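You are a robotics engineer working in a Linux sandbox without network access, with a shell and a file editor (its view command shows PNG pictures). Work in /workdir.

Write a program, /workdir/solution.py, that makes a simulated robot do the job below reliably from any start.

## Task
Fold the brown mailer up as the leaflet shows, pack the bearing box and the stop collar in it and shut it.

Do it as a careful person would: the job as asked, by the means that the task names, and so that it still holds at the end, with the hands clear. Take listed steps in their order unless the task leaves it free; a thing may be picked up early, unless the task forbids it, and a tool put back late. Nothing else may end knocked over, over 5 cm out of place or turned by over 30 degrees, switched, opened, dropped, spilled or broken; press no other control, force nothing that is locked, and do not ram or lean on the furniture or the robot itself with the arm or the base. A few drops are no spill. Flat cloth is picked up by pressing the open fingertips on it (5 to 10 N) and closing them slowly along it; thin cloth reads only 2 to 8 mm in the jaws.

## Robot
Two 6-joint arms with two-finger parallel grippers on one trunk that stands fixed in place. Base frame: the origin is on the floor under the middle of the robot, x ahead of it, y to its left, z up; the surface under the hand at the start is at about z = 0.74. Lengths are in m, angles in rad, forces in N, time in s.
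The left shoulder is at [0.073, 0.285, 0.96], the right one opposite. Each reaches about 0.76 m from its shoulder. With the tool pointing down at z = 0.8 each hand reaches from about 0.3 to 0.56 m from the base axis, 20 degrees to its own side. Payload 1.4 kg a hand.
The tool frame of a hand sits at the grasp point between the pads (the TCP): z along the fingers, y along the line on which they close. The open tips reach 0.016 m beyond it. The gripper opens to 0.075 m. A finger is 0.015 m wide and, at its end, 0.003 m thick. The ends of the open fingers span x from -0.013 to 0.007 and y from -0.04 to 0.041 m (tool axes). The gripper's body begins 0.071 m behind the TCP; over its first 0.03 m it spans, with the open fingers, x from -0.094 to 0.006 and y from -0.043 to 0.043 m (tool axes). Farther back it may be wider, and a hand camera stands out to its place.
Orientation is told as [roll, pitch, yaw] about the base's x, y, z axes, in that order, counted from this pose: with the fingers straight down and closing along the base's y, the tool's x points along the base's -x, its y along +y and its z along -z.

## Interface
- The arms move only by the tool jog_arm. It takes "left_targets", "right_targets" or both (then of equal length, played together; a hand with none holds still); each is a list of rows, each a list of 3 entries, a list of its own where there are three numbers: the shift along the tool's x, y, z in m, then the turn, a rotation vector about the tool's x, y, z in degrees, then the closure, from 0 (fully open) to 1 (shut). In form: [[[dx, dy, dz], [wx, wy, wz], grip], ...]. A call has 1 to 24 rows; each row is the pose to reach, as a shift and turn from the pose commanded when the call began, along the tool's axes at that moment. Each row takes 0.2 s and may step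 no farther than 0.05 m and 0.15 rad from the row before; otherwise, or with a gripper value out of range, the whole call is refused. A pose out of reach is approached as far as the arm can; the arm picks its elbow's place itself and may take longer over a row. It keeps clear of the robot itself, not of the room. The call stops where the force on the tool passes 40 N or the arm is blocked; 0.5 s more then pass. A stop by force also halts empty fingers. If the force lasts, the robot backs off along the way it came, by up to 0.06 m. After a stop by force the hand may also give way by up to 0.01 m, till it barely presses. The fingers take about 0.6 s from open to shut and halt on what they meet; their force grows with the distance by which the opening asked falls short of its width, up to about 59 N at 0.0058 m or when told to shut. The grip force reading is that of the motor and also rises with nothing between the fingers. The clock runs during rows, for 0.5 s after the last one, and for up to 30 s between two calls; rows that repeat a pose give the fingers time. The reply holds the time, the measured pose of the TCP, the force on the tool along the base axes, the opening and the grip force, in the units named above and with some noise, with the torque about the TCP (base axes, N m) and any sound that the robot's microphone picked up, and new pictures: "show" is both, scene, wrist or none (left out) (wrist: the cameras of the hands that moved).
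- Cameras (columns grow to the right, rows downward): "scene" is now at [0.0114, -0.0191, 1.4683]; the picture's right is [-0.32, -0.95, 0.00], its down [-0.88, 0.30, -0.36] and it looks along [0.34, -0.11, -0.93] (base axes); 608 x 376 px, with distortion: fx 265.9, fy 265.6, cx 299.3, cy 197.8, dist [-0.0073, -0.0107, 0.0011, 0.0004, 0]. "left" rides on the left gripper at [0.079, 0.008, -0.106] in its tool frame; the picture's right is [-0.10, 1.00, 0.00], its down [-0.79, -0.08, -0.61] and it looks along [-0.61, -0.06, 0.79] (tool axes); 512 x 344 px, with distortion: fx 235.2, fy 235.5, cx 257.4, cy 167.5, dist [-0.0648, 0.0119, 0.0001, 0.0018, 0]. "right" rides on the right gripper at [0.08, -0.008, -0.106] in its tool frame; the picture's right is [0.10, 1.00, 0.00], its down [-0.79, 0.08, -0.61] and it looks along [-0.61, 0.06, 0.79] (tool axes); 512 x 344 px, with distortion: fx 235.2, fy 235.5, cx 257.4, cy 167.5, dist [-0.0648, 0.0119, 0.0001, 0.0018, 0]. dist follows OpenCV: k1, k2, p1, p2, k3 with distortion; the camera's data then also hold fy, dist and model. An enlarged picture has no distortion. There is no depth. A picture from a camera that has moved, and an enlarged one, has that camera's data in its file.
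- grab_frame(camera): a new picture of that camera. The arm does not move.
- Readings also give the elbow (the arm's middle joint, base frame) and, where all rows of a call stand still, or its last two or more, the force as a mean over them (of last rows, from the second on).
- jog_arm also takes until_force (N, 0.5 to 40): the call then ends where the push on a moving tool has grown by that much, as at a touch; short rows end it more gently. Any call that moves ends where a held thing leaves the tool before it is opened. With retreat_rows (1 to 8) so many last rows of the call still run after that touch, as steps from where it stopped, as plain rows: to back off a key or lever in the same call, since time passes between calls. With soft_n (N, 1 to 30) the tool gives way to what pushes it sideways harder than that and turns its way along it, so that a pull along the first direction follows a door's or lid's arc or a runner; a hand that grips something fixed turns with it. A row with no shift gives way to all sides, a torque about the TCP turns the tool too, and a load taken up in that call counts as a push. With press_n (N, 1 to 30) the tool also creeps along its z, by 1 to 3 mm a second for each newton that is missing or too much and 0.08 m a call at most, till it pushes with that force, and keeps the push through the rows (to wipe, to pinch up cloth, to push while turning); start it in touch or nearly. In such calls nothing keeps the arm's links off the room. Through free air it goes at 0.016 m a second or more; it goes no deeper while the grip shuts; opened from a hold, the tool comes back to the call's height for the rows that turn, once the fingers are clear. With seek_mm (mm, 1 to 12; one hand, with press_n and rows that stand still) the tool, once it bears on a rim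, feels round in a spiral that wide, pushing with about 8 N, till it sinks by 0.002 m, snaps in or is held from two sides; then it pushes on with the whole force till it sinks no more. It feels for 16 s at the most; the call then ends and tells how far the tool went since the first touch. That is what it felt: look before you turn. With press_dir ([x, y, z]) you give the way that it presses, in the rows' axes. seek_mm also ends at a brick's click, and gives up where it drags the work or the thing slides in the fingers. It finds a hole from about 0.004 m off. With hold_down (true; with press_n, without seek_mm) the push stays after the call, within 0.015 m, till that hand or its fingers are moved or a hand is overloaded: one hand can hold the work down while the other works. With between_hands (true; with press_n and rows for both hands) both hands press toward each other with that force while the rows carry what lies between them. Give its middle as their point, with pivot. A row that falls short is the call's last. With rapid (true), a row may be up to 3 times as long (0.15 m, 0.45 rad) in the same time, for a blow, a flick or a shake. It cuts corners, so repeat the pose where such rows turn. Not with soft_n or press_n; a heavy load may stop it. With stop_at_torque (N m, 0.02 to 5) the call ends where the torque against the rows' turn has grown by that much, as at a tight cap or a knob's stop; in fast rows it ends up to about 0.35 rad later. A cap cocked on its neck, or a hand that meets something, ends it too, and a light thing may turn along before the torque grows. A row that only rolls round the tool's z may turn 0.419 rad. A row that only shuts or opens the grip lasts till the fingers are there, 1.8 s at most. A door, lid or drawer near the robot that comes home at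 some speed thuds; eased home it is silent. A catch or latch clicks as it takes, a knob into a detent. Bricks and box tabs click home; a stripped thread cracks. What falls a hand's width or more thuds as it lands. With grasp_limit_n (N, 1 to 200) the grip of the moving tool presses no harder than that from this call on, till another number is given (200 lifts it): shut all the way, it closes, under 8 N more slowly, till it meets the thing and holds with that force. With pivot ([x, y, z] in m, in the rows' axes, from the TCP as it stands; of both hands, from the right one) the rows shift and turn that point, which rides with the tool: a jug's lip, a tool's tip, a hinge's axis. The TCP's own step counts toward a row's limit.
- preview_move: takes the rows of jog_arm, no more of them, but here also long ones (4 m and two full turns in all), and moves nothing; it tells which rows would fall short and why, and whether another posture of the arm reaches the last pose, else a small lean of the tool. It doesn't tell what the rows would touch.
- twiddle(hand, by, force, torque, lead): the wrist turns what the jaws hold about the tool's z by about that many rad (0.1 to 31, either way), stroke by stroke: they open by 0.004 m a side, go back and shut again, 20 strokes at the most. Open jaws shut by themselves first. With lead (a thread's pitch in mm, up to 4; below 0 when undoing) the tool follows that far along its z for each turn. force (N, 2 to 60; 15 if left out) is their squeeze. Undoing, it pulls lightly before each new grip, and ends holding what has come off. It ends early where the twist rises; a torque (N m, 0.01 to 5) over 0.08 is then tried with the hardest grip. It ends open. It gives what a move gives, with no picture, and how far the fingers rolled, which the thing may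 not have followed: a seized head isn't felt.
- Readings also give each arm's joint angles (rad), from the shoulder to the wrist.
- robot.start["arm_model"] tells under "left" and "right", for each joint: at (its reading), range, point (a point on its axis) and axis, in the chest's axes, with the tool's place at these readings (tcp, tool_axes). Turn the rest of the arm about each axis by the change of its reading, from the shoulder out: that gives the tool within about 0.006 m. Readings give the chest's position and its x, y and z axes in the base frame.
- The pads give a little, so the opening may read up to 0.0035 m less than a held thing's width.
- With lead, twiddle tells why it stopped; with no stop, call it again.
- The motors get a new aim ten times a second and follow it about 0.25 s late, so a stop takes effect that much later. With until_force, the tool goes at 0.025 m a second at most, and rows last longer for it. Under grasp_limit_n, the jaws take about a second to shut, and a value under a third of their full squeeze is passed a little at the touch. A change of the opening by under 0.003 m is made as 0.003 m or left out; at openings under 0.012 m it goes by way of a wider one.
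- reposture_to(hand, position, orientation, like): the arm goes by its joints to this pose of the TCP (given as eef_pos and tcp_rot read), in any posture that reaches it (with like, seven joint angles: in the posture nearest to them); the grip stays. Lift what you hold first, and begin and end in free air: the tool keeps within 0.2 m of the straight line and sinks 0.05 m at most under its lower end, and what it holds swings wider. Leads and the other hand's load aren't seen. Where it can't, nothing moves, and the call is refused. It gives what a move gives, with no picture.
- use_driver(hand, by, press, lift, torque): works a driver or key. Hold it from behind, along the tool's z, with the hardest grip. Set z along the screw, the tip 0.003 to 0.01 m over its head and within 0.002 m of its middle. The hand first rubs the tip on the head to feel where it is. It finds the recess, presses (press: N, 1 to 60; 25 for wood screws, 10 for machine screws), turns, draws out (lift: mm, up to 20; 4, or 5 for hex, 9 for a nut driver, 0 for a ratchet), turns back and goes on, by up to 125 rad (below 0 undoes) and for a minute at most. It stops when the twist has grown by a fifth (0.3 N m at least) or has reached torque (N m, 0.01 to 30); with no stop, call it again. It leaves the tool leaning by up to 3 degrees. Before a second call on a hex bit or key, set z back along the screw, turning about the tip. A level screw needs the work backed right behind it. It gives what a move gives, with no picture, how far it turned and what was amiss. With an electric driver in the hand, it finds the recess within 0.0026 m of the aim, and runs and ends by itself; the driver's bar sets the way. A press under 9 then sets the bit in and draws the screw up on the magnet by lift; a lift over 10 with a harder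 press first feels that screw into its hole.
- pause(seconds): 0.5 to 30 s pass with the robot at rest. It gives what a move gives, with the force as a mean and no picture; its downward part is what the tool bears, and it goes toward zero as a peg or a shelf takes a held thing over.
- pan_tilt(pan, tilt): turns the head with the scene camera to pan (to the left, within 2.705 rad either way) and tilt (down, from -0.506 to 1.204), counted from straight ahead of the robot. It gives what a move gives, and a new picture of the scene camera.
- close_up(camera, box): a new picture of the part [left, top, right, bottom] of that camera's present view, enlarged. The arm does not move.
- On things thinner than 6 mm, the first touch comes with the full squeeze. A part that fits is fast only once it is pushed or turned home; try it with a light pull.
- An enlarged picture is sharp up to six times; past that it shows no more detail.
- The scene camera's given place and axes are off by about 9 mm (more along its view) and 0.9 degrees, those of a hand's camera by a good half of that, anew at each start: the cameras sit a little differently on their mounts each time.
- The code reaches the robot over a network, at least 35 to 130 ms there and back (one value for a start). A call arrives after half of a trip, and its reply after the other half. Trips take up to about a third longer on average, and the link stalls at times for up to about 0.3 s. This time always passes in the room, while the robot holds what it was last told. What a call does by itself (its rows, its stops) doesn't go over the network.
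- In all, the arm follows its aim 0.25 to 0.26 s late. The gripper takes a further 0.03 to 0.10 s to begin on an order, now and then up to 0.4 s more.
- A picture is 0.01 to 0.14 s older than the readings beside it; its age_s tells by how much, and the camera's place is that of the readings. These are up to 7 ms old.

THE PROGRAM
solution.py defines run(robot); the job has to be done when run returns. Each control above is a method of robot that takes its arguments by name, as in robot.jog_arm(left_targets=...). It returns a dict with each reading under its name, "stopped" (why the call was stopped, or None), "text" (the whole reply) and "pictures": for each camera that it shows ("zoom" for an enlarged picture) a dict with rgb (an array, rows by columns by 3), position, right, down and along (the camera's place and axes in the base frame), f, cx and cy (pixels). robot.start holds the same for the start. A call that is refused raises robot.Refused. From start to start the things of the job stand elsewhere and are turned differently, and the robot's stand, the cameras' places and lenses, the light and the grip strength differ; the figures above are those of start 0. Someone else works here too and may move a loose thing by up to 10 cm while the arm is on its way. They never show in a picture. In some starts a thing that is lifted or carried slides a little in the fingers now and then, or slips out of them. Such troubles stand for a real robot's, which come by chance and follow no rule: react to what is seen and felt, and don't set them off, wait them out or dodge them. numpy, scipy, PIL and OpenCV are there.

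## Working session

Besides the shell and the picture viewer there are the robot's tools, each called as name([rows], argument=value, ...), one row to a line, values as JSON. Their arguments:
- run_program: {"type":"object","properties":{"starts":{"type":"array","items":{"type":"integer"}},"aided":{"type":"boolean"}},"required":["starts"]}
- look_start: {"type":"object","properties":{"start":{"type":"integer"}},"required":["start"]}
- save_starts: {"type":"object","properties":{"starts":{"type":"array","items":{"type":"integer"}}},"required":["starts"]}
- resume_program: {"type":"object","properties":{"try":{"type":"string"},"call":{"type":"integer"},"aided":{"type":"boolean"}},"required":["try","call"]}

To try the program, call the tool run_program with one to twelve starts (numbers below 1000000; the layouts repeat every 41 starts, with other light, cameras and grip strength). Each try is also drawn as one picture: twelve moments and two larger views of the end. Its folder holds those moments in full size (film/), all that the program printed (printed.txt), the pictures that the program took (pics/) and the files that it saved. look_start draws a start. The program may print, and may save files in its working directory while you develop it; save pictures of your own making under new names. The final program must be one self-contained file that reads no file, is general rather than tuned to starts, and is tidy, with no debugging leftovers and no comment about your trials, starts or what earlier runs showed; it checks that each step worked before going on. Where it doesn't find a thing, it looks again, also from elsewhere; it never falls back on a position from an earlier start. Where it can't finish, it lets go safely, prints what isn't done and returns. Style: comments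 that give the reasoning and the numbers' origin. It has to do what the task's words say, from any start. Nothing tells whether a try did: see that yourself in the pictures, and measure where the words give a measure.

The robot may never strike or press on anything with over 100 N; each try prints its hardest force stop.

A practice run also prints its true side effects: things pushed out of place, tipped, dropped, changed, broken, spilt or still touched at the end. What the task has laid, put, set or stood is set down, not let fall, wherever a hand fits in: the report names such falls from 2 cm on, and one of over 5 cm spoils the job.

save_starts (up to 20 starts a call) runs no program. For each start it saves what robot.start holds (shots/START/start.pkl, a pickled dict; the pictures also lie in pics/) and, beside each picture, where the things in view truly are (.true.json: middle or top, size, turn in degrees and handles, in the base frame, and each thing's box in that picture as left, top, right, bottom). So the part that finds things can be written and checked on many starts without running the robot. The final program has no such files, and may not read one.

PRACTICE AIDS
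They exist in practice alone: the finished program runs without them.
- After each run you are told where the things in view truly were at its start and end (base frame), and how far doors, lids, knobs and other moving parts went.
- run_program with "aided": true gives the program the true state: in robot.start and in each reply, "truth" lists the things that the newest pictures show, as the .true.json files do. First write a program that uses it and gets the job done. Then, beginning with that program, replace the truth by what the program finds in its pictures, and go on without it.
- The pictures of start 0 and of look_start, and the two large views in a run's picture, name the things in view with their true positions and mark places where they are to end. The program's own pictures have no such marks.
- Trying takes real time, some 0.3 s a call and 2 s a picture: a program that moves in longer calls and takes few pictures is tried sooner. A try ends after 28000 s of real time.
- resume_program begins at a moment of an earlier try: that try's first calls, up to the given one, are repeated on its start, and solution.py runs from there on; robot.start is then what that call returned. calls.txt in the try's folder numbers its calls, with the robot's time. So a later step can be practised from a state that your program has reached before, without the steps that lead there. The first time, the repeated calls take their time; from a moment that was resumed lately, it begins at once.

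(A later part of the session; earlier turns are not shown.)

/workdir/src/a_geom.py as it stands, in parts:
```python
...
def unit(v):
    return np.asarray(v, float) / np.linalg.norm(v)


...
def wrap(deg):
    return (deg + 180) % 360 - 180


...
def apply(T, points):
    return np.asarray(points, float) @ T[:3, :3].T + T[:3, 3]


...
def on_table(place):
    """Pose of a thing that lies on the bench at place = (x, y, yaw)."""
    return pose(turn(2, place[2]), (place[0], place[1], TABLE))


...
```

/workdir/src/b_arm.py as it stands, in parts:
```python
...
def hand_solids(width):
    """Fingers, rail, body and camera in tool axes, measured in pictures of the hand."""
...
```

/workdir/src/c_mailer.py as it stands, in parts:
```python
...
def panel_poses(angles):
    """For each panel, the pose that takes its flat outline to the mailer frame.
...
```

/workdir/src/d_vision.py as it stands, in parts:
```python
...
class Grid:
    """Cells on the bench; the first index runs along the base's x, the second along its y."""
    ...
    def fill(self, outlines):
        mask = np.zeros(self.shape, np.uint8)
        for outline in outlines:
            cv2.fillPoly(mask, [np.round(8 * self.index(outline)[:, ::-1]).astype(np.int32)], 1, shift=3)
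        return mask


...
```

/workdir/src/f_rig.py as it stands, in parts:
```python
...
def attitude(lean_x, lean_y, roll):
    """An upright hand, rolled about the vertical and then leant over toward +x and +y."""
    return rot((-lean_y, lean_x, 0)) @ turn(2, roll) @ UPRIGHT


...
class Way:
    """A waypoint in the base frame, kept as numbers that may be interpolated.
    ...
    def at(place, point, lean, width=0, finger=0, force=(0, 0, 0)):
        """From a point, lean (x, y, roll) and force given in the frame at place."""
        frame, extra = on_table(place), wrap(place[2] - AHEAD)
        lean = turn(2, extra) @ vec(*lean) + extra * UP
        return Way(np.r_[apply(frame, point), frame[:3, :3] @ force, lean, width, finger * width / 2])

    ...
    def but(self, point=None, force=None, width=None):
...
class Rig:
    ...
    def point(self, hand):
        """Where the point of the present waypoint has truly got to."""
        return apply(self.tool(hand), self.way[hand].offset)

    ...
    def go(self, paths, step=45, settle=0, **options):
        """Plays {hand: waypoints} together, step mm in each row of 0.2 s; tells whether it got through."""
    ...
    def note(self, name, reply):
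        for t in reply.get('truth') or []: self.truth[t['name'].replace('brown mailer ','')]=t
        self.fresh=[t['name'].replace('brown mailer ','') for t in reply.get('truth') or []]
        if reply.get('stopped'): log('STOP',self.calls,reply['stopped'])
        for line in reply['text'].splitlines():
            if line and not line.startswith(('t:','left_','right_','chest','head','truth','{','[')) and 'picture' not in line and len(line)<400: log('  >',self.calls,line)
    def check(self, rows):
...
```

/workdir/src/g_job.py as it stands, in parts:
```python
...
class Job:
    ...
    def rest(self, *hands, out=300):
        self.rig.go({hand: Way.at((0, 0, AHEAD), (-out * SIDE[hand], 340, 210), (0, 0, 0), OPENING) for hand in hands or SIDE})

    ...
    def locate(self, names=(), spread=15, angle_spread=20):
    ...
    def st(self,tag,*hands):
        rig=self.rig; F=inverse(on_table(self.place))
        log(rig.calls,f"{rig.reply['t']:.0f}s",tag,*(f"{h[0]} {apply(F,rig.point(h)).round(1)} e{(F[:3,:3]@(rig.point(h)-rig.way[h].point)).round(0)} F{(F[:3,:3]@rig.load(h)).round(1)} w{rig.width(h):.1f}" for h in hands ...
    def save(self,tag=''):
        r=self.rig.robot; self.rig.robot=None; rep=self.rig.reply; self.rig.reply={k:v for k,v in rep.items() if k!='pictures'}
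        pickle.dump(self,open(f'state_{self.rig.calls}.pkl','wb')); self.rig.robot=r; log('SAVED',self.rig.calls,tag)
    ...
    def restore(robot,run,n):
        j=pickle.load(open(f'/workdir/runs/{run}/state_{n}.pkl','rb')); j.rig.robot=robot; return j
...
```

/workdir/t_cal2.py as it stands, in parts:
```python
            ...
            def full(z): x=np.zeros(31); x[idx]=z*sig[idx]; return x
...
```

run_program(starts=[17], aided=true)

```text
start 17: the program ran to its end; ended at 65 s after 39 calls; force stops 0; side effects: none; picture: runs/017_start17/film.png
truly, at the start (base frame, m): brown mailer middle [0.416, -0.052, 0.741], turned -105.0 degrees; bearing box middle [0.534, 0.222, 0.749], turned 45.0 degrees; brown mailer inside top [0.42, -0.053, 0.743], turned -105.0 degrees; stop collar middle [0.528, -0.239, 0.748], turned 26.0 degrees; brown mailer right inner wall middle [0.367, -0.24, 0.742], turned to -0.0 degrees (shut 90.0, open 0.0); brown mailer right wall top middle [0.376, -0.207, 0.742], turned to -0.0 degrees (shut 90.0, open 0.0); brown mailer right outer wall middle [0.385, -0.173, 0.742], turned to 0.0 degrees (shut 90.0, open 0.0); brown mailer right front ear middle [0.303, -0.141, 0.742], turned to 0.0 degrees (shut 90.0, open 0.0); brown mailer left inner wall middle [0.465, 0.136, 0.742], turned to 0.0 degrees (shut 90.0, open 0.0)
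truly, at the end (base frame, m): brown mailer middle [0.378, -0.014, 0.742], turned -104.0 degrees; bearing box middle [0.534, 0.222, 0.749], turned 45.0 degrees; brown mailer inside top [0.382, -0.015, 0.743], turned -104.0 degrees; stop collar middle [0.528, -0.239, 0.748], turned 26.0 degrees; brown mailer right inner wall middle [0.331, -0.202, 0.742], turned to 0.0 degrees (shut 90.0, open 0.0); brown mailer right wall top middle [0.339, -0.169, 0.742], turned to 0.0 degrees (shut 90.0, open 0.0); brown mailer left inner wall middle [0.426, 0.174, 0.742], turned to 0.0 degrees (shut 90.0, open 0.0); brown mailer right outer wall middle [0.348, -0.135, 0.742], turned to 0.0 degrees (shut 90.0, open 0.0); brown mailer left wall top middle [0.417, 0.141, 0.742], turned to 0.0 degrees (shut 90.0, open 0.0); brown mailer left front ear middle [0.322, 0.119, 0.742], turned to 0.0 degrees (shut 90.0, open 0.0); brown mailer right back ear middle [0.434, -0.146, 0.742], turned to 0.0 degrees (shut 90.0, open 0.0); brown mailer left outer wall middle [0.409, 0.107, 0.742], turned to 0.0 degrees (shut 90.0, open 0.0); brown mailer right front ear middle [0.266, -0.104, 0.742], turned to 0.0 degrees (shut 90.0, open 0.0); brown mailer right lid wing middle [0.522, -0.159, 0.742], turned to 0.0 degrees (shut 90.0, open 0.0); brown mailer left back ear middle [0.49, 0.077, 0.742], turned to 0.0 degrees (shut 90.0, open 0.0); brown mailer front wall middle [0.293, 0.008, 0.742], turned to 0.0 degrees (shut 90.0, open 0.0)
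truly, parts that move: brown mailer right inner wall turns from 90 (shut) to 0 (open) degrees: -0 at the start, -0 to -0 on the way, 0 at the end; brown mailer right wall top turns from 90 (shut) to 0 (open) degrees: -0 at the start, -0 to -0 on the way, 0 at the end; brown mailer right outer wall turns from 90 (shut) to 0 (open) degrees: 0 at the start, 0 to 0 on the way, 0 at the end; brown mailer right front ear turns from 90 (shut) to 0 (open) degrees: 0 at the start, 0 to 0 on the way, 0 at the end; brown mailer left inner wall turns from 90 (shut) to 0 (open) degrees: 0 at the start, 0 to 0 on the way, 0 at the end; brown mailer right back ear turns from 90 (shut) to 0 (open) degrees: 0 at the start, 0 to 0 on the way, 0 at the end; brown mailer right lid wing turns from 90 (shut) to 0 (open) degrees: -0 at the start, -0 to -0 on the way, 0 at the end; brown mailer left wall top turns from 90 (shut) to 0 (open) degrees: 0 at the start, 0 to 0 on the way, 0 at the end
```

```bash
cd /workdir && ./rr 70
```

```text
/workdir/runs/017_start17/
 fingers 21 [6 2.4 3.7 0.2 0.2 0.2]
 > 10 left joints allow a turn about the tool's z of: [3.665, -0.524]
 > 11 taken
sight left 118 0.85
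 fingers 23 [6.3 2.2 3.5 0.4 -0.2 0.1]
 > 12 left joints allow a turn about the tool's z of: [2.094, -2.094]
 > 13 right joints allow a turn about the tool's z of: [1.571, -2.618]
 > 14 taken
sight right 120 0.87
 fingers 18 [0.7 -1.5 3.5 0.1 -0 -0]
 > 15 right joints allow a turn about the tool's z of: [2.269, -1.92]
 > 16 taken
sight right 127 0.98
 fingers 18 [1.2 -0.3 3.3 -0 -0 0]
 > 17 right joints allow a turn about the tool's z of: [3.316, -0.873]
 > 18 taken
sight right 157 0.93
 fingers 19 [1.4 -0.5 3.8 0 0.1 0.1]
 > 19 right joints allow a turn about the tool's z of: [0.873, -3.316]
 > 20 taken
sight right 93 0.9
 fingers 23 [-0.8 -1 4 0.1 0.5 0.1]
 > 21 right joints allow a turn about the tool's z of: [2.094, -2.094]
calibrated 26.254971208228014 [421.06 -50.37 -104.06] 
[-0.3 1.1 -0.6 0.8 -2.1 1.4 2.7 -1.8 -1 0.1 -0.9 -0 6.6 3.1 3.9 0.3 -0.3 0] 
[0.5 0.8 -0.4 -2.7 0.8 -1.4 -7.4 0.9 0.4 0 -0.7 0 -0 -1 3.8 -0.1 0.5 0.1]
 > 22 left joints allow a turn about the tool's z of: [1.92, -2.269]
 > 22 right joints allow a turn about the tool's z of: [2.443, -1.745]
 > 23 left joints allow a turn about the tool's z of: [1.92, -2.269]
 > 23 right joints allow a turn about the tool's z of: [2.443, -1.745]
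23 40s down l [-75 -6 4.4] e[-1 3 1] F[-0.4 0.9 6.7] w0.0 r [76.6 10.2 4] e[2 1 1] F[0.6 -1.7 7.1] w0.0 | M[416, -52, 741] -105.0
 > 24 left joints allow a turn about the tool's z of: [1.92, -2.269]
 > 24 right joints allow a turn about the tool's z of: [2.269, -1.92]
24 42s slid l [-100.4 -88.7 4.9] e[1 19 2] F[0.5 2.6 3.4] w0.0 r [45.8 -28.5 4.7] e[7 26 2] F[1.1 2.5 4.5] w0.0 | M[380, -17, 741] -100.0
 > 25 left joints allow a turn about the tool's z of: [1.92, -2.269]
 > 25 right joints allow a turn about the tool's z of: [2.443, -1.745]
 > 26 left joints allow a turn about the tool's z of: [2.094, -2.094]
 > 26 right joints allow a turn about the tool's z of: [2.094, -2.094]
 > 27 2.62 times; it has an f, cx and cy of its own
locate [353.8 -8.2 -89.9] moved [3.8 -8.2 0.1] 15 0.06 | M[378, -16, 742] -100.0
SAVED 27 
 > 28 left joints allow a turn about the tool's z of: [1.92, -2.269]
 > 28 right joints allow a turn about the tool's z of: [2.269, -1.92]
 > 29 left joints allow a turn about the tool's z of: [1.92, -2.269]
 > 29 right joints allow a turn about the tool's z of: [2.269, -1.92]
29 50s down l [-72.4 -18.5 3.7] e[0 1 1] F[0.5 -0.3 3.9] w0.0 r [73.5 20.5 4.5] e[1 1 2] F[0.5 0.1 4.4] w0.0 | M[378, -16, 741] -100.0
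 > 30 left joints allow a turn about the tool's z of: [1.92, -2.269]
 > 30 right joints allow a turn about the tool's z of: [2.269, -1.92]
30 51s slid l [-80.8 -8.7 3.8] e[-0 -25 1] F[-0.3 -1.5 6.5] w0.0 r [66.7 -0.3 5.5] e[3 23 3] F[1 2.6 5.3] w0.0 | M[376, -14, 741] -105.0
 > 31 left joints allow a turn about the tool's z of: [1.92, -2.269]
 > 31 right joints allow a turn about the tool's z of: [2.269, -1.92]
 > 32 left joints allow a turn about the tool's z of: [2.094, -2.094]
 > 32 right joints allow a turn about the tool's z of: [2.094, -2.094]
 > 33 2.40 times; it has an f, cx and cy of its own
locate [340.6 -5.8 -117.6] moved [-9.4 -5.8 2.4] 18 0.09 | M[376, -14, 742] -105.0
 > 34 left joints allow a turn about the tool's z of: [1.92, -2.269]
 > 34 right joints allow a turn about the tool's z of: [2.269, -1.92]
 > 35 left joints allow a turn about the tool's z of: [1.92, -2.269]
 > 35 right joints allow a turn about the tool's z of: [2.269, -1.92]
35 59s down l [-72.8 -15.9 3.8] e[0 2 1] F[0 0.8 10] w0.0 r [74.1 20.3 3.5] e[1 2 1] F[0.2 -0.4 9.5] w0.0 | M[376, -14, 741] -105.0
 > 36 left joints allow a turn about the tool's z of: [1.92, -2.269]
 > 36 right joints allow a turn about the tool's z of: [2.443, -1.745]
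36 61s slid l [-74.3 -17.2 3.1] e[10 -9 0] F[1.3 -0.6 9.2] w0.0 r [75.5 21 4.1] e[47 -70 1] F[3.6 -6.2 13.6] w0.0 | M[378, -14, 741] -104.0
 > 37 left joints allow a turn about the tool's z of: [1.92, -2.269]
 > 37 right joints allow a turn about the tool's z of: [2.269, -1.92]
 > 38 left joints allow a turn about the tool's z of: [2.094, -2.094]
 > 38 right joints allow a turn about the tool's z of: [2.094, -2.094]
 > 39 2.71 times; it has an f, cx and cy of its own
locate [389 0.3 -93.5] moved [-1 0.3 -3.5] 12 0.05 | M[378, -14, 742] -104.0
SAVED 39 
28.02:51
```

```bash
cd /workdir && python3 - <<'E'
import re
s=open('src/f_rig.py').read()
s=s.replace("'picture' not in line and len(line)<400","not any(k in line for k in('picture','joints allow','taken','cx and cy')) and len(line)<400")
open('src/f_rig.py','w').write(s)
E
cat > /workdir/solution.py <<'E'
import sys; sys.path.insert(0,'/workdir/src')
from g_job import *
def run(robot):
    j=Job.restore(robot,'017_start17',27); rig=j.rig; j.place=vec(382,-14,-99); j.locate()
    h='right'
    def drag(pt,lean,w,N,d,tag,z=CARD):
        W=lambda p,F=0: Way.at(j.place,p,lean,w,0,(0,0,-F)); pt=vec(*pt,z)
        rig.go({h:[W(pt+50*UP),W(pt+12*UP)]}); rig.go({h:[W(pt-UP),W(pt,N)]},step=8,settle=1); j.st(tag,h)
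        for k in (.5,1):
            rig.go({h:W(pt+k*vec(*d,0),N)},step=8,settle=2); j.st(' ',h)
        p=rig.point(h); rig.go({h:[rig.way[h].but(p,(0,0,0)),rig.way[h].but(p+50*UP,(0,0,0))]},step=25)
    drag((190,-100),(0,0,0),0,5,(70,0),'table closed',0)
    drag((10,30),(0,0,0),0,5,(-70,0),'closed'); j.rest(h); j.locate(spread=40)
    drag((0,30),(0,0,0),60,5,(70,0),'open'); j.rest(h); j.locate(spread=40)
    drag((10,30),(0,-25,0),60,5,(-70,0),'open lean back'); j.rest(h); j.locate(spread=40)
    drag((0,30),(25,0,0),0,5,(70,0),'closed lean out'); j.rest(h); j.locate(spread=40)
    def corner(goal,A,B,sq=2.5):
        place=j.place; A,B=vec(*A,0),vec(*B,0); u=unit(B-A)
        def tip(h,k,back,z,F):
            pl=place+k*(goal-place); p,d=(A,u) if h=='left' else (B,-u)
            return Way.at(pl,p-back*d+z*UP,(0,-10,0),0,0,F*d-(1.5 if z==0 else 0)*UP)
        rig.go({h:[tip(h,0,18,50,0),tip(h,0,18,10,0)] for h in SIDE})
        rig.go({h:[tip(h,0,18,0,0),tip(h,0,0,0,sq)] for h in SIDE},step=8,settle=1); j.st('in')
        rig.go({h:[tip(h,k,0,0,sq) for k in np.linspace(0,1,6)[1:]] for h in SIDE},step=15,settle=2); j.place=goal; j.st('slid')
        rig.go({h:[tip(h,1,12,2,0),tip(h,1,18,50,0)] for h in SIDE},step=20); j.rest(); j.locate()
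    corner(vec(370,0,-125),(-146,-63),(146,63))
    corner(vec(390,0,-90),(-146,-63),(146,63))
    j.save()
E
```

```text
(no output)
```

resume_program(try="017_start17", call=27, aided=true)

```text
start 17: the program ran to its end; ended at 121 s after 46 calls; force stops 0; side effects: none; picture: runs/018_start17/film.png
truly, at the start (base frame, m): brown mailer middle [0.416, -0.052, 0.741], turned -105.0 degrees; bearing box middle [0.534, 0.222, 0.749], turned 45.0 degrees; brown mailer inside top [0.42, -0.053, 0.743], turned -105.0 degrees; stop collar middle [0.528, -0.239, 0.748], turned 26.0 degrees; brown mailer right inner wall middle [0.367, -0.24, 0.742], turned to -0.0 degrees (shut 90.0, open 0.0); brown mailer right wall top middle [0.376, -0.207, 0.742], turned to -0.0 degrees (shut 90.0, open 0.0); brown mailer right outer wall middle [0.385, -0.173, 0.742], turned to 0.0 degrees (shut 90.0, open 0.0); brown mailer right front ear middle [0.303, -0.141, 0.742], turned to 0.0 degrees (shut 90.0, open 0.0); brown mailer left inner wall middle [0.465, 0.136, 0.742], turned to 0.0 degrees (shut 90.0, open 0.0)
truly, at the end (base frame, m): brown mailer middle [0.385, -0.003, 0.742], turned -93.0 degrees; bearing box middle [0.534, 0.222, 0.749], turned 45.0 degrees; brown mailer inside top [0.389, -0.003, 0.743], turned -93.0 degrees; stop collar middle [0.528, -0.239, 0.748], turned 26.0 degrees; brown mailer right inner wall middle [0.376, -0.196, 0.742], turned to 0.0 degrees (shut 90.0, open 0.0); brown mailer left inner wall middle [0.394, 0.191, 0.742], turned to 0.0 degrees (shut 90.0, open 0.0); brown mailer right wall top middle [0.378, -0.162, 0.742], turned to 0.0 degrees (shut 90.0, open 0.0); brown mailer left wall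 top middle [0.392, 0.157, 0.742], turned to 0.2 degrees (shut 90.0, open 0.0); brown mailer right outer wall middle [0.379, -0.127, 0.742], turned to 0.0 degrees (shut 90.0, open 0.0); brown mailer left outer wall middle [0.391, 0.122, 0.742], turned to 0.0 degrees (shut 90.0, open 0.0); brown mailer left front ear middle [0.304, 0.116, 0.742], turned to 0.0 degrees (shut 90.0, open 0.0); brown mailer right front ear middle [0.293, -0.113, 0.742], turned to 0.0 degrees (shut 90.0, open 0.0); brown mailer right back ear middle [0.466, -0.121, 0.742], turned to 0.0 degrees (shut 90.0, open 0.0); brown mailer left back ear middle [0.477, 0.108, 0.742], turned to 0.0 degrees (shut 90.0, open 0.0); brown mailer right lid wing middle [0.555, -0.116, 0.742], turned to 0.0 degrees (shut 90.0, open 0.0); brown mailer front wall middle [0.297, 0.001, 0.742], turned to 0.0 degrees (shut 90.0, open 0.0)
truly, parts that move: brown mailer right inner wall turns from 90 (shut) to 0 (open) degrees: -0 at the start, -0 to -0 on the way, 0 at the end; brown mailer right wall top turns from 90 (shut) to 0 (open) degrees: -0 at the start, -0 to -0 on the way, 0 at the end; brown mailer right outer wall turns from 90 (shut) to 0 (open) degrees: 0 at the start, 0 to 0 on the way, 0 at the end; brown mailer right front ear turns from 90 (shut) to 0 (open) degrees: 0 at the start, 0 to 0 on the way, 0 at the end; brown mailer left inner wall turns from 90 (shut) to 0 (open) degrees: 0 at the start, 0 to 0 on the way, 0 at the end; brown mailer right back ear turns from 90 (shut) to 0 (open) degrees: 0 at the start, 0 to 0 on the way, 0 at the end; brown mailer right lid wing turns from 90 (shut) to 0 (open) degrees: -0 at the start, -0 to -0 on the way, 0 at the end; brown mailer left wall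 top turns from 90 (shut) to 0 (open) degrees: 0 at the start, 0 to 0.2 on the way, 0.2 at the end
```

```bash
cd /workdir && ./rr 70
```

```text
/workdir/runs/018_start17/
locate [382.4 -15.2 -99.2] moved [0.4 -1.2 -0.2] 234 0.93 | M[378, -16, 742] -100.0
30 49s table closed r [190.7 -96.2 -2.8] e[1 4 -3] F[-0.7 0.3 -0.4] w0.0 | M[378, -16, 742] -100.0
31 51s r [224.7 -98.5 -4.4] e[-0 1 -4] F[-0.7 1 -0.8] w0.0 | M[378, -16, 742] -100.0
32 53s r [260.1 -99 -4.6] e[0 1 -5] F[-0.7 0.6 -0.4] w0.0 | M[378, -16, 742] -100.0
35 58s closed r [12.8 29.2 2.9] e[3 -1 -0] F[1.7 -1.8 5.4] w0.0 | M[378, -16, 741] -100.0
36 60s r [-5.3 28.8 3.8] e[20 -1 1] F[3.6 -1.2 5] w0.0 | M[380, -1, 741] -100.0
37 62s r [-39.1 29.9 3.8] e[21 -0 1] F[4 -1.3 5.9] w0.0 | M[385, 27, 741] -100.0
locate [388.2 27.3 -99.8] moved [5.7 42.5 -0.6] 240 0.95 | M[384, 27, 742] -100.0
42 70s open r [1.9 30.8 3.6] e[2 1 1] F[1.2 -0.2 4.8] w59.9 | M[384, 27, 741] -100.0
43 72s r [16.2 35.8 6] e[-19 6 3] F[-3.6 1.3 5.2] w59.7 | M[382, 13, 741] -100.0
44 74s r [50.6 36.3 5.2] e[-19 6 2] F[-3.3 1.2 4.8] w59.7 | M[376, -15, 741] -99.0
locate [380.9 -14.7 -98.5] moved [-7.3 -42 1.3] 238 0.94 | M[376, -15, 741] -99.0
49 82s open lean back r [8.1 31.6 6.5] e[-2 2 3] F[-0.9 0.4 4.6] w59.0 | M[376, -15, 741] -99.0
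50 84s r [-2.8 29.6 6.8] e[22 -0 4] F[4.2 -1.4 7.5] w58.9 | M[379, -3, 741] -99.0
51 86s r [-37 32.1 7.2] e[23 2 4] F[4 -0.9 7.1] w58.9 | M[386, 25, 741] -100.0
locate [390.4 26.5 -99.8] moved [9.5 41.1 -1.3] 240 0.94 | M[386, 26, 742] -100.0
56 94s closed lean out r [0.1 32.9 3.9] e[0 3 1] F[-0.5 1.4 4.1] w0.0 | M[386, 26, 741] -100.0
57 96s r [23.7 34.1 3.7] e[-11 4 1] F[-2.7 1 3.3] w0.0 | M[381, 6, 741] -99.0
58 98s r [60.5 33.6 3.7] e[-9 4 1] F[-2.5 1.1 3.2] w0.0 | M[374, -25, 741] -98.0
locate [378.8 -24.7 -97.8] moved [-11.6 -51.1 1.9] 237 0.94 | M[374, -26, 742] -98.0
63 105s in l [-142.7 -60.1 1.2] e[3 3 1] F[-2.1 -2 0.3] w0.0 r [148.1 60.9 -0.2] e[2 -2 -0] F[3.6 -0.5 1.9] w0.0 | M[373, -29, 742] -99.0
64 107s slid l [-130.5 -65.7 2.6] e[15 -3 3] F[0.3 -2.1 2.3] w0.0 r [131.4 68.2 0.5] e[-15 5 1] F[-0.1 1.7 0.1] w0.0 | M[357, 8, 742] -119.0
locate [361.4 14.1 -119.6] moved [-8.6 14.1 5.4] 216 0.95 | M[357, 13, 742] -120.0
69 115s in l [-142.9 -63.8 -0.2] e[3 -1 -0] F[-0.7 -1 0.3] w0.0 r [148.8 62.7 -0.1] e[3 -0 -0] F[4 0.8 1.5] w0.0 | M[357, 11, 742] -121.0
70 118s slid l [-146.5 -60.3 0.2] e[-0 3 0] F[-2.3 -0.4 3] w0.0 r [147.9 56.9 0] e[2 -6 0] F[3.3 -0.9 1.5] w0.0 | M[385, -3, 742] -93.0
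locate [389.6 -1.7 -92.1] moved [-0.4 -1.7 -2.1] 236 0.94 | M[385, -3, 742] -93.0
SAVED 73 
28.02:54
```

```bash
cd /workdir
cat > plan.py <<'E'
import sys; sys.path.insert(0,'/workdir/src')
from f_rig import *
from scipy.ndimage import distance_transform_edt
from scipy.spatial import ConvexHull,cKDTree
def surf(S,d):
    H=ConvexHull(S); out=[]
    for t in H.simplices:
        a,b,c=S[t]; n=int(max(np.linalg.norm(b-a),np.linalg.norm(c-a),np.linalg.norm(c-b))/d*1.5)+1
        out+=[a+(b-a)*i/n+(c-a)*j/n for i in range(n+1) for j in range(n+1-i)]
    out=np.array(out); _,i=np.unique(np.round(out/d),axis=0,return_index=True); return out[i]
_H={}
def handpts(w):
    if w not in _H:
        S=hand_solids(w); _H[w]=np.vstack([surf(s,d) for s,d in zip(S,[4,4,6,8]*2+[9,14,10,10])]).astype(np.float32)
    return _H[w]
def _fill(n):
    P=np.array(PANELS[n][3],np.float32); g=Grid(P.min(0),P.max(0)+1,2); m=g.fill([P]).ravel()>0
    return np.column_stack([g.points[m],np.zeros(m.sum())])
FILL={n:_fill(n) for n in PANELS}
LO=vec(-260,-200,-6); RES=3.; SH=(174,170,85)
def field(A,skip=(),extra=None):
    P=np.vstack([apply(T,FILL[n]) for n,T in panel_poses(A).items() if n not in skip]+([extra] if extra is not None else []))
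    i=np.round((P-LO)/RES).astype(int); i=i[((i>=0)&(i<SH)).all(1)]; V=np.ones(SH,bool); V[tuple(i.T)]=False
    return (distance_transform_edt(V)*RES-1.5).astype(np.float32)
def vmargin(hand,Rs,ps):
    sh=vec(60,300*SIDE[hand],960); w=ps-Rs@LINKS[5]-sh; sw=np.arctan2(w[:,1],w[:,0]); c,s=np.cos(sw)[:,None],np.sin(sw)[:,None]
    M0=c*Rs[:,0]+s*Rs[:,1]; M1=-s*Rs[:,0]+c*Rs[:,1]; M2=Rs[:,2]; pit=np.arctan2(M0[:,2],M2[:,2])%(2*np.pi)
    u=np.hypot(w[:,0],w[:,1])-20-74*np.sin(pit); v=w[:,2]-74*np.cos(pit); a,b=264,np.hypot(60,245); st=(u*u+v*v-a*a-b*b)/(2*a*b); e=np.arccos(np.clip(st,-1,1))
    q2=np.arctan2(u,v)-np.arctan2(b*np.sin(e),a+b*np.cos(e)); q3=e+np.arctan2(60,245)
    q=np.degrees(np.column_stack([sw,q2,q3,pit-q2-q3,np.arcsin(np.clip(-M1[:,2],-1,1)),np.arctan2(M1[:,0],M1[:,1])])); q[:,3]=wrap(q[:,3])
    m=np.minimum(np.minimum(q-JOINT_LOW,JOINT_HIGH-q).min(1),np.degrees(e)-15-100*np.maximum(abs(st)-1,0))
    wp=sh+np.column_stack([(u+20)*c[:,0],(u+20)*s[:,0],v])
    return m,wp,q
L=np.array([(x,y,r) for x in range(-90,91,10) for y in range(-90,91,10) if np.hypot(x,y)<=90 for r in range(-120,166,15)],float)
def mats(L): return np.array([attitude(*l) for l in L])
RL=mats(L)
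def score(hand,places,Rs,pt,A,w=0,finger=0,skip=(),other=None,ok=None,leaflet=None,detail=False,F=None,t0=10):
    pt=vec(*pt); off=vec(0,finger*w/2,TIP); H=handpts(w)-off; t=np.linalg.norm(H,axis=1); H=H[t>t0]; wt=np.clip(t[t>t0]/50,0,1)
    S=np.full(len(Rs),-50.); mm=np.full(len(Rs),99.); WP=[]
    for pl in places:
        T=on_table(pl); m,wp,q=vmargin(hand,T[:3,:3]@Rs,apply(T,pt-Rs@off)); mm=np.minimum(mm,m); WP.append(wp)
    sel=(mm>-3)|detail
    if ok: sel&=ok(Rs)
    if not sel.any(): return S
    X=np.einsum('nij,kj->nki',Rs[sel].astype(np.float32),H.astype(np.float32))+pt.astype(np.float32)
    if F is None: F=field(A,skip)
    i=np.round((X-LO)/RES).astype(np.int16); ins=((i>=0)&(i<SH)).all(2); i=np.clip(i,0,np.array(SH)-1)
    parts={'card':(np.where(ins,F[i[...,0],i[...,1],i[...,2]],99)/wt).min(1),'table':(X[...,2]/wt).min(1),'ik':mm[sel]*2}
    sh=np.full(sel.sum(),99.); Xs=X[:,::4]
    for pl,wp in zip(places,WP):
        Xw=apply(on_table(pl),Xs); d=lambda Y:np.linalg.norm(np.maximum(np.maximum(SHELF.min(0)-Y,Y-SHELF.max(0)),0),axis=-1)
        sh=np.minimum(sh,np.minimum(d(Xw).min(1)-12,d(wp[sel])-55)); parts['table']=np.minimum(parts['table'],wp[sel][:,2]-TABLE-50)
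    parts['shelf']=sh
    if other is not None: parts['other']=cKDTree(other).query(Xs.reshape(-1,3),distance_upper_bound=70)[0].reshape(Xs.shape[:2]).min(1).clip(0,70)-15
    if leaflet: parts['leaflet']=(leaflet+.2*X[...,2]-X[...,1]).min(1)
    if detail: return {k:np.round(v).astype(int).tolist() for k,v in parts.items()}|{'q':q.round().astype(int).tolist()}
    S[sel]=np.min(list(parts.values()),0); return S
def held(pt,lean,w=0,finger=0): 
    R=attitude(*lean); return (handpts(w)-vec(0,finger*w/2,TIP))@R.T+vec(*pt)
def dp(hand,places,steps,cap=16,lam=.04,**k):
    Ss=[score(hand,places,RL,**{**k,**s}) for s in steps]; C=lambda S:np.maximum(cap-S,0)**2/10
    idx=[np.argsort(-S)[:900] for S in Ss]; idx=[i[S[i]>-50] if (S[i]>-50).any() else i for i,S in zip(idx,Ss)]; cost=C(Ss[0][idx[0]])+.002*np.abs(L[idx[0]]).sum(1); back=[]
    for a,b,S in zip(idx,idx[1:],Ss[1:]):
        D=np.linalg.norm(L[b][:,None]-L[a][None],axis=2); M=cost[None]+lam*D+lam*D**2/15; back.append(M.argmin(1)); cost=M.min(1)+C(S[b])
    j=cost.argmin(); path=[j]
    for B in back[::-1]: j=B[j]; path.append(j)
    for s,S,i,j in zip(steps,Ss,idx,path[::-1]):
        d=score(hand,places,RL[i[j]][None],**{**k,**s,'ok':None},detail=True)
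        print(np.round(s['pt']).astype(int),L[i[j]].astype(int),'score %.0f best %.0f'%(S[i[j]],S.max()),' '.join(f'{n}={v[0]}' for n,v in d.items()))
def on(name,A,x,y,z=0): return apply(panel_poses(A)[name],(x,y,z))
def nrm(name,A): return -panel_poses(A)[name][:3,2]
def show(hand,places,pt,A,lean,**k):
    d=score(hand,places,attitude(*lean)[None],pt,A,detail=True,**k); print(np.round(pt).astype(int),np.round(lean).astype(int),' '.join(f'{n}={v[0]}' for n,v in d.items()))
E
cat > p1.py <<'E'
from plan import *
for pl in ([(390,0,-90)],[(340,0,-90)],[(390,0,-120)]):
    print(pl); st=[]
    for th in (45,60,90,120,160):
        A={'back':th}; n=nrm('back',A)
        st.append(dict(pt=on('back',A,72,108,-7),A=A,ok=lambda R,n=n:-R[:,:,2]@n>-.05))
    dp('right',pl,st)
E
time python3 p1.py
```

```text
[(390, 0, -90)]
[72 98 33] [80 10 15] score -6 best -6 card=-6 table=0 ik=15 shelf=99 q=[6, 80, 52, 52, -81, -12]
[72 88 43] [80 10  0] score -4 best -4 card=-4 table=0 ik=15 shelf=99 q=[6, 78, 57, 49, -81, 3]
[72 64 53] [60 20 15] score 4 best 6 card=4 table=44 ik=28 shelf=99 q=[10, 76, 46, 74, -62, -15]
[72 37 50] [60 20 15] score 14 best 27 card=14 table=41 ik=49 shelf=99 q=[11, 68, 64, 63, -62, -14]
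[72 10 26] [60 20 15] score 15 best 45 card=15 table=17 ik=51 shelf=99 q=[11, 65, 76, 53, -62, -12]
[(340, 0, -90)]
[72 98 33] [70 20 30] score -4 best -4 card=-4 table=12 ik=33 shelf=99 q=[9, 76, 56, 69, -72, -36]
[72 88 43] [70 20 30] score -4 best -2 card=-4 table=22 ik=33 shelf=99 q=[9, 72, 63, 66, -72, -35]
[72 64 53] [50 30 30] score 13 best 13 card=13 table=55 ik=14 shelf=99 q=[14, 72, 52, 81, -55, -29]
[72 37 50] [50 30 30] score 23 best 31 card=23 table=52 ik=33 shelf=99 q=[15, 65, 68, 72, -55, -27]
[72 10 26] [50 30 30] score 22 best 45 card=22 table=28 ik=53 shelf=99 q=[16, 62, 79, 61, -55, -26]
[(390, 0, -120)]
[72 98 33] [40 50 45] score -2 best -2 card=-2 table=19 ik=6 shelf=99 q=[6, 81, 43, 85, -60, -26]
[72 88 43] [40 50 30] score 6 best 6 card=6 table=11 ik=14 shelf=99 q=[6, 78, 50, 81, -60, -11]
[72 64 53] [40 50 30] score 22 best 27 card=28 table=22 ik=33 shelf=99 q=[8, 70, 64, 72, -61, -7]
[72 37 50] [40 40 30] score 32 best 41 card=32 table=39 ik=63 shelf=99 q=[11, 53, 91, 42, -56, 7]
[72 10 26] [40 40 30] score 15 best 45 card=23 table=15 ik=63 shelf=99 q=[13, 53, 99, 31, -57, 12]
real	0m9.790s
user	0m8.123s
sys	0m1.301s
```

```bash
cd /workdir && ls -la . src && wc -l src/*.py
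```

```text
.:
total 116
drwxr-xr-x  9 agent agent 4096 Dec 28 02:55 .
drwxr-xr-x 22 root  root  4096 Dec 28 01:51 ..
drwxr-xr-x  2 agent agent 4096 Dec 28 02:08 __pycache__
-rw-r--r--  1 agent agent 2446 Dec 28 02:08 ex.py
-rw-r--r--  1 agent agent 2081 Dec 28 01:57 kin.py
-rw-r--r--  1 agent agent 6922 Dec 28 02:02 lib.py
-rw-r--r--  1 agent agent 7650 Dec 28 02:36 model.py
-rwxr-xr-x  1 agent agent  786 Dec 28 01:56 mont.py
-rw-r--r--  1 agent agent  279 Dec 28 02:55 p1.py
drwxr-xr-x  2 agent agent 4096 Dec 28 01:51 pics
-rw-r--r--  1 agent agent 5200 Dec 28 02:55 plan.py
-rwxr-xr-x  1 agent agent  276 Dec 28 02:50 rr
drwxr-xr-x 22 agent agent 4096 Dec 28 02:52 runs
drwxr-xr-x 22 agent agent 4096 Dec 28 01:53 shots
-rw-r--r--  1 agent agent 1784 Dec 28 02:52 solution.py
drwxr-xr-x  3 agent agent 4096 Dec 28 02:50 src
drwxr-xr-x  3 agent agent 4096 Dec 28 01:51 start0
-rw-r--r--  1 agent agent  204 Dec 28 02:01 states.py
-rw-r--r--  1 agent agent 1158 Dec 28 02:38 t_cal.py
-rw-r--r--  1 agent agent 2053 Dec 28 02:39 t_cal2.py
-rw-r--r--  1 agent agent 1379 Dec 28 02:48 t_cal3.py
-rw-r--r--  1 agent agent  543 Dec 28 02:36 t_find.py
-rw-r--r--  1 agent agent 1352 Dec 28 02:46 t_fing.py
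drwxr-xr-x  2 agent agent 4096 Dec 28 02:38 v

src:
total 72
drwxr-xr-x 3 agent agent  4096 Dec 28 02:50 .
drwxr-xr-x 9 agent agent  4096 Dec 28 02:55 ..
drwxr-xr-x 2 agent agent  4096 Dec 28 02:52 __pycache__
-rw-r--r-- 1 agent agent  1836 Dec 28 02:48 a_geom.py
-rw-r--r-- 1 agent agent  5765 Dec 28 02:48 b_arm.py
-rw-r--r-- 1 agent agent  4136 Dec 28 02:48 c_mailer.py
-rw-r--r-- 1 agent agent 11342 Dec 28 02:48 d_vision.py
-rw-r--r-- 1 agent agent   247 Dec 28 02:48 dev.py
-rw-r--r-- 1 agent agent  3983 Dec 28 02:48 e_calib.py
-rw-r--r-- 1 agent agent  9749 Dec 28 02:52 f_rig.py
-rw-r--r-- 1 agent agent  4681 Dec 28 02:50 g_job.py
   85 src/a_geom.py
  113 src/b_arm.py
   89 src/c_mailer.py
  213 src/d_vision.py
    8 src/dev.py
   77 src/e_calib.py
  199 src/f_rig.py
   85 src/g_job.py
  869 total
```

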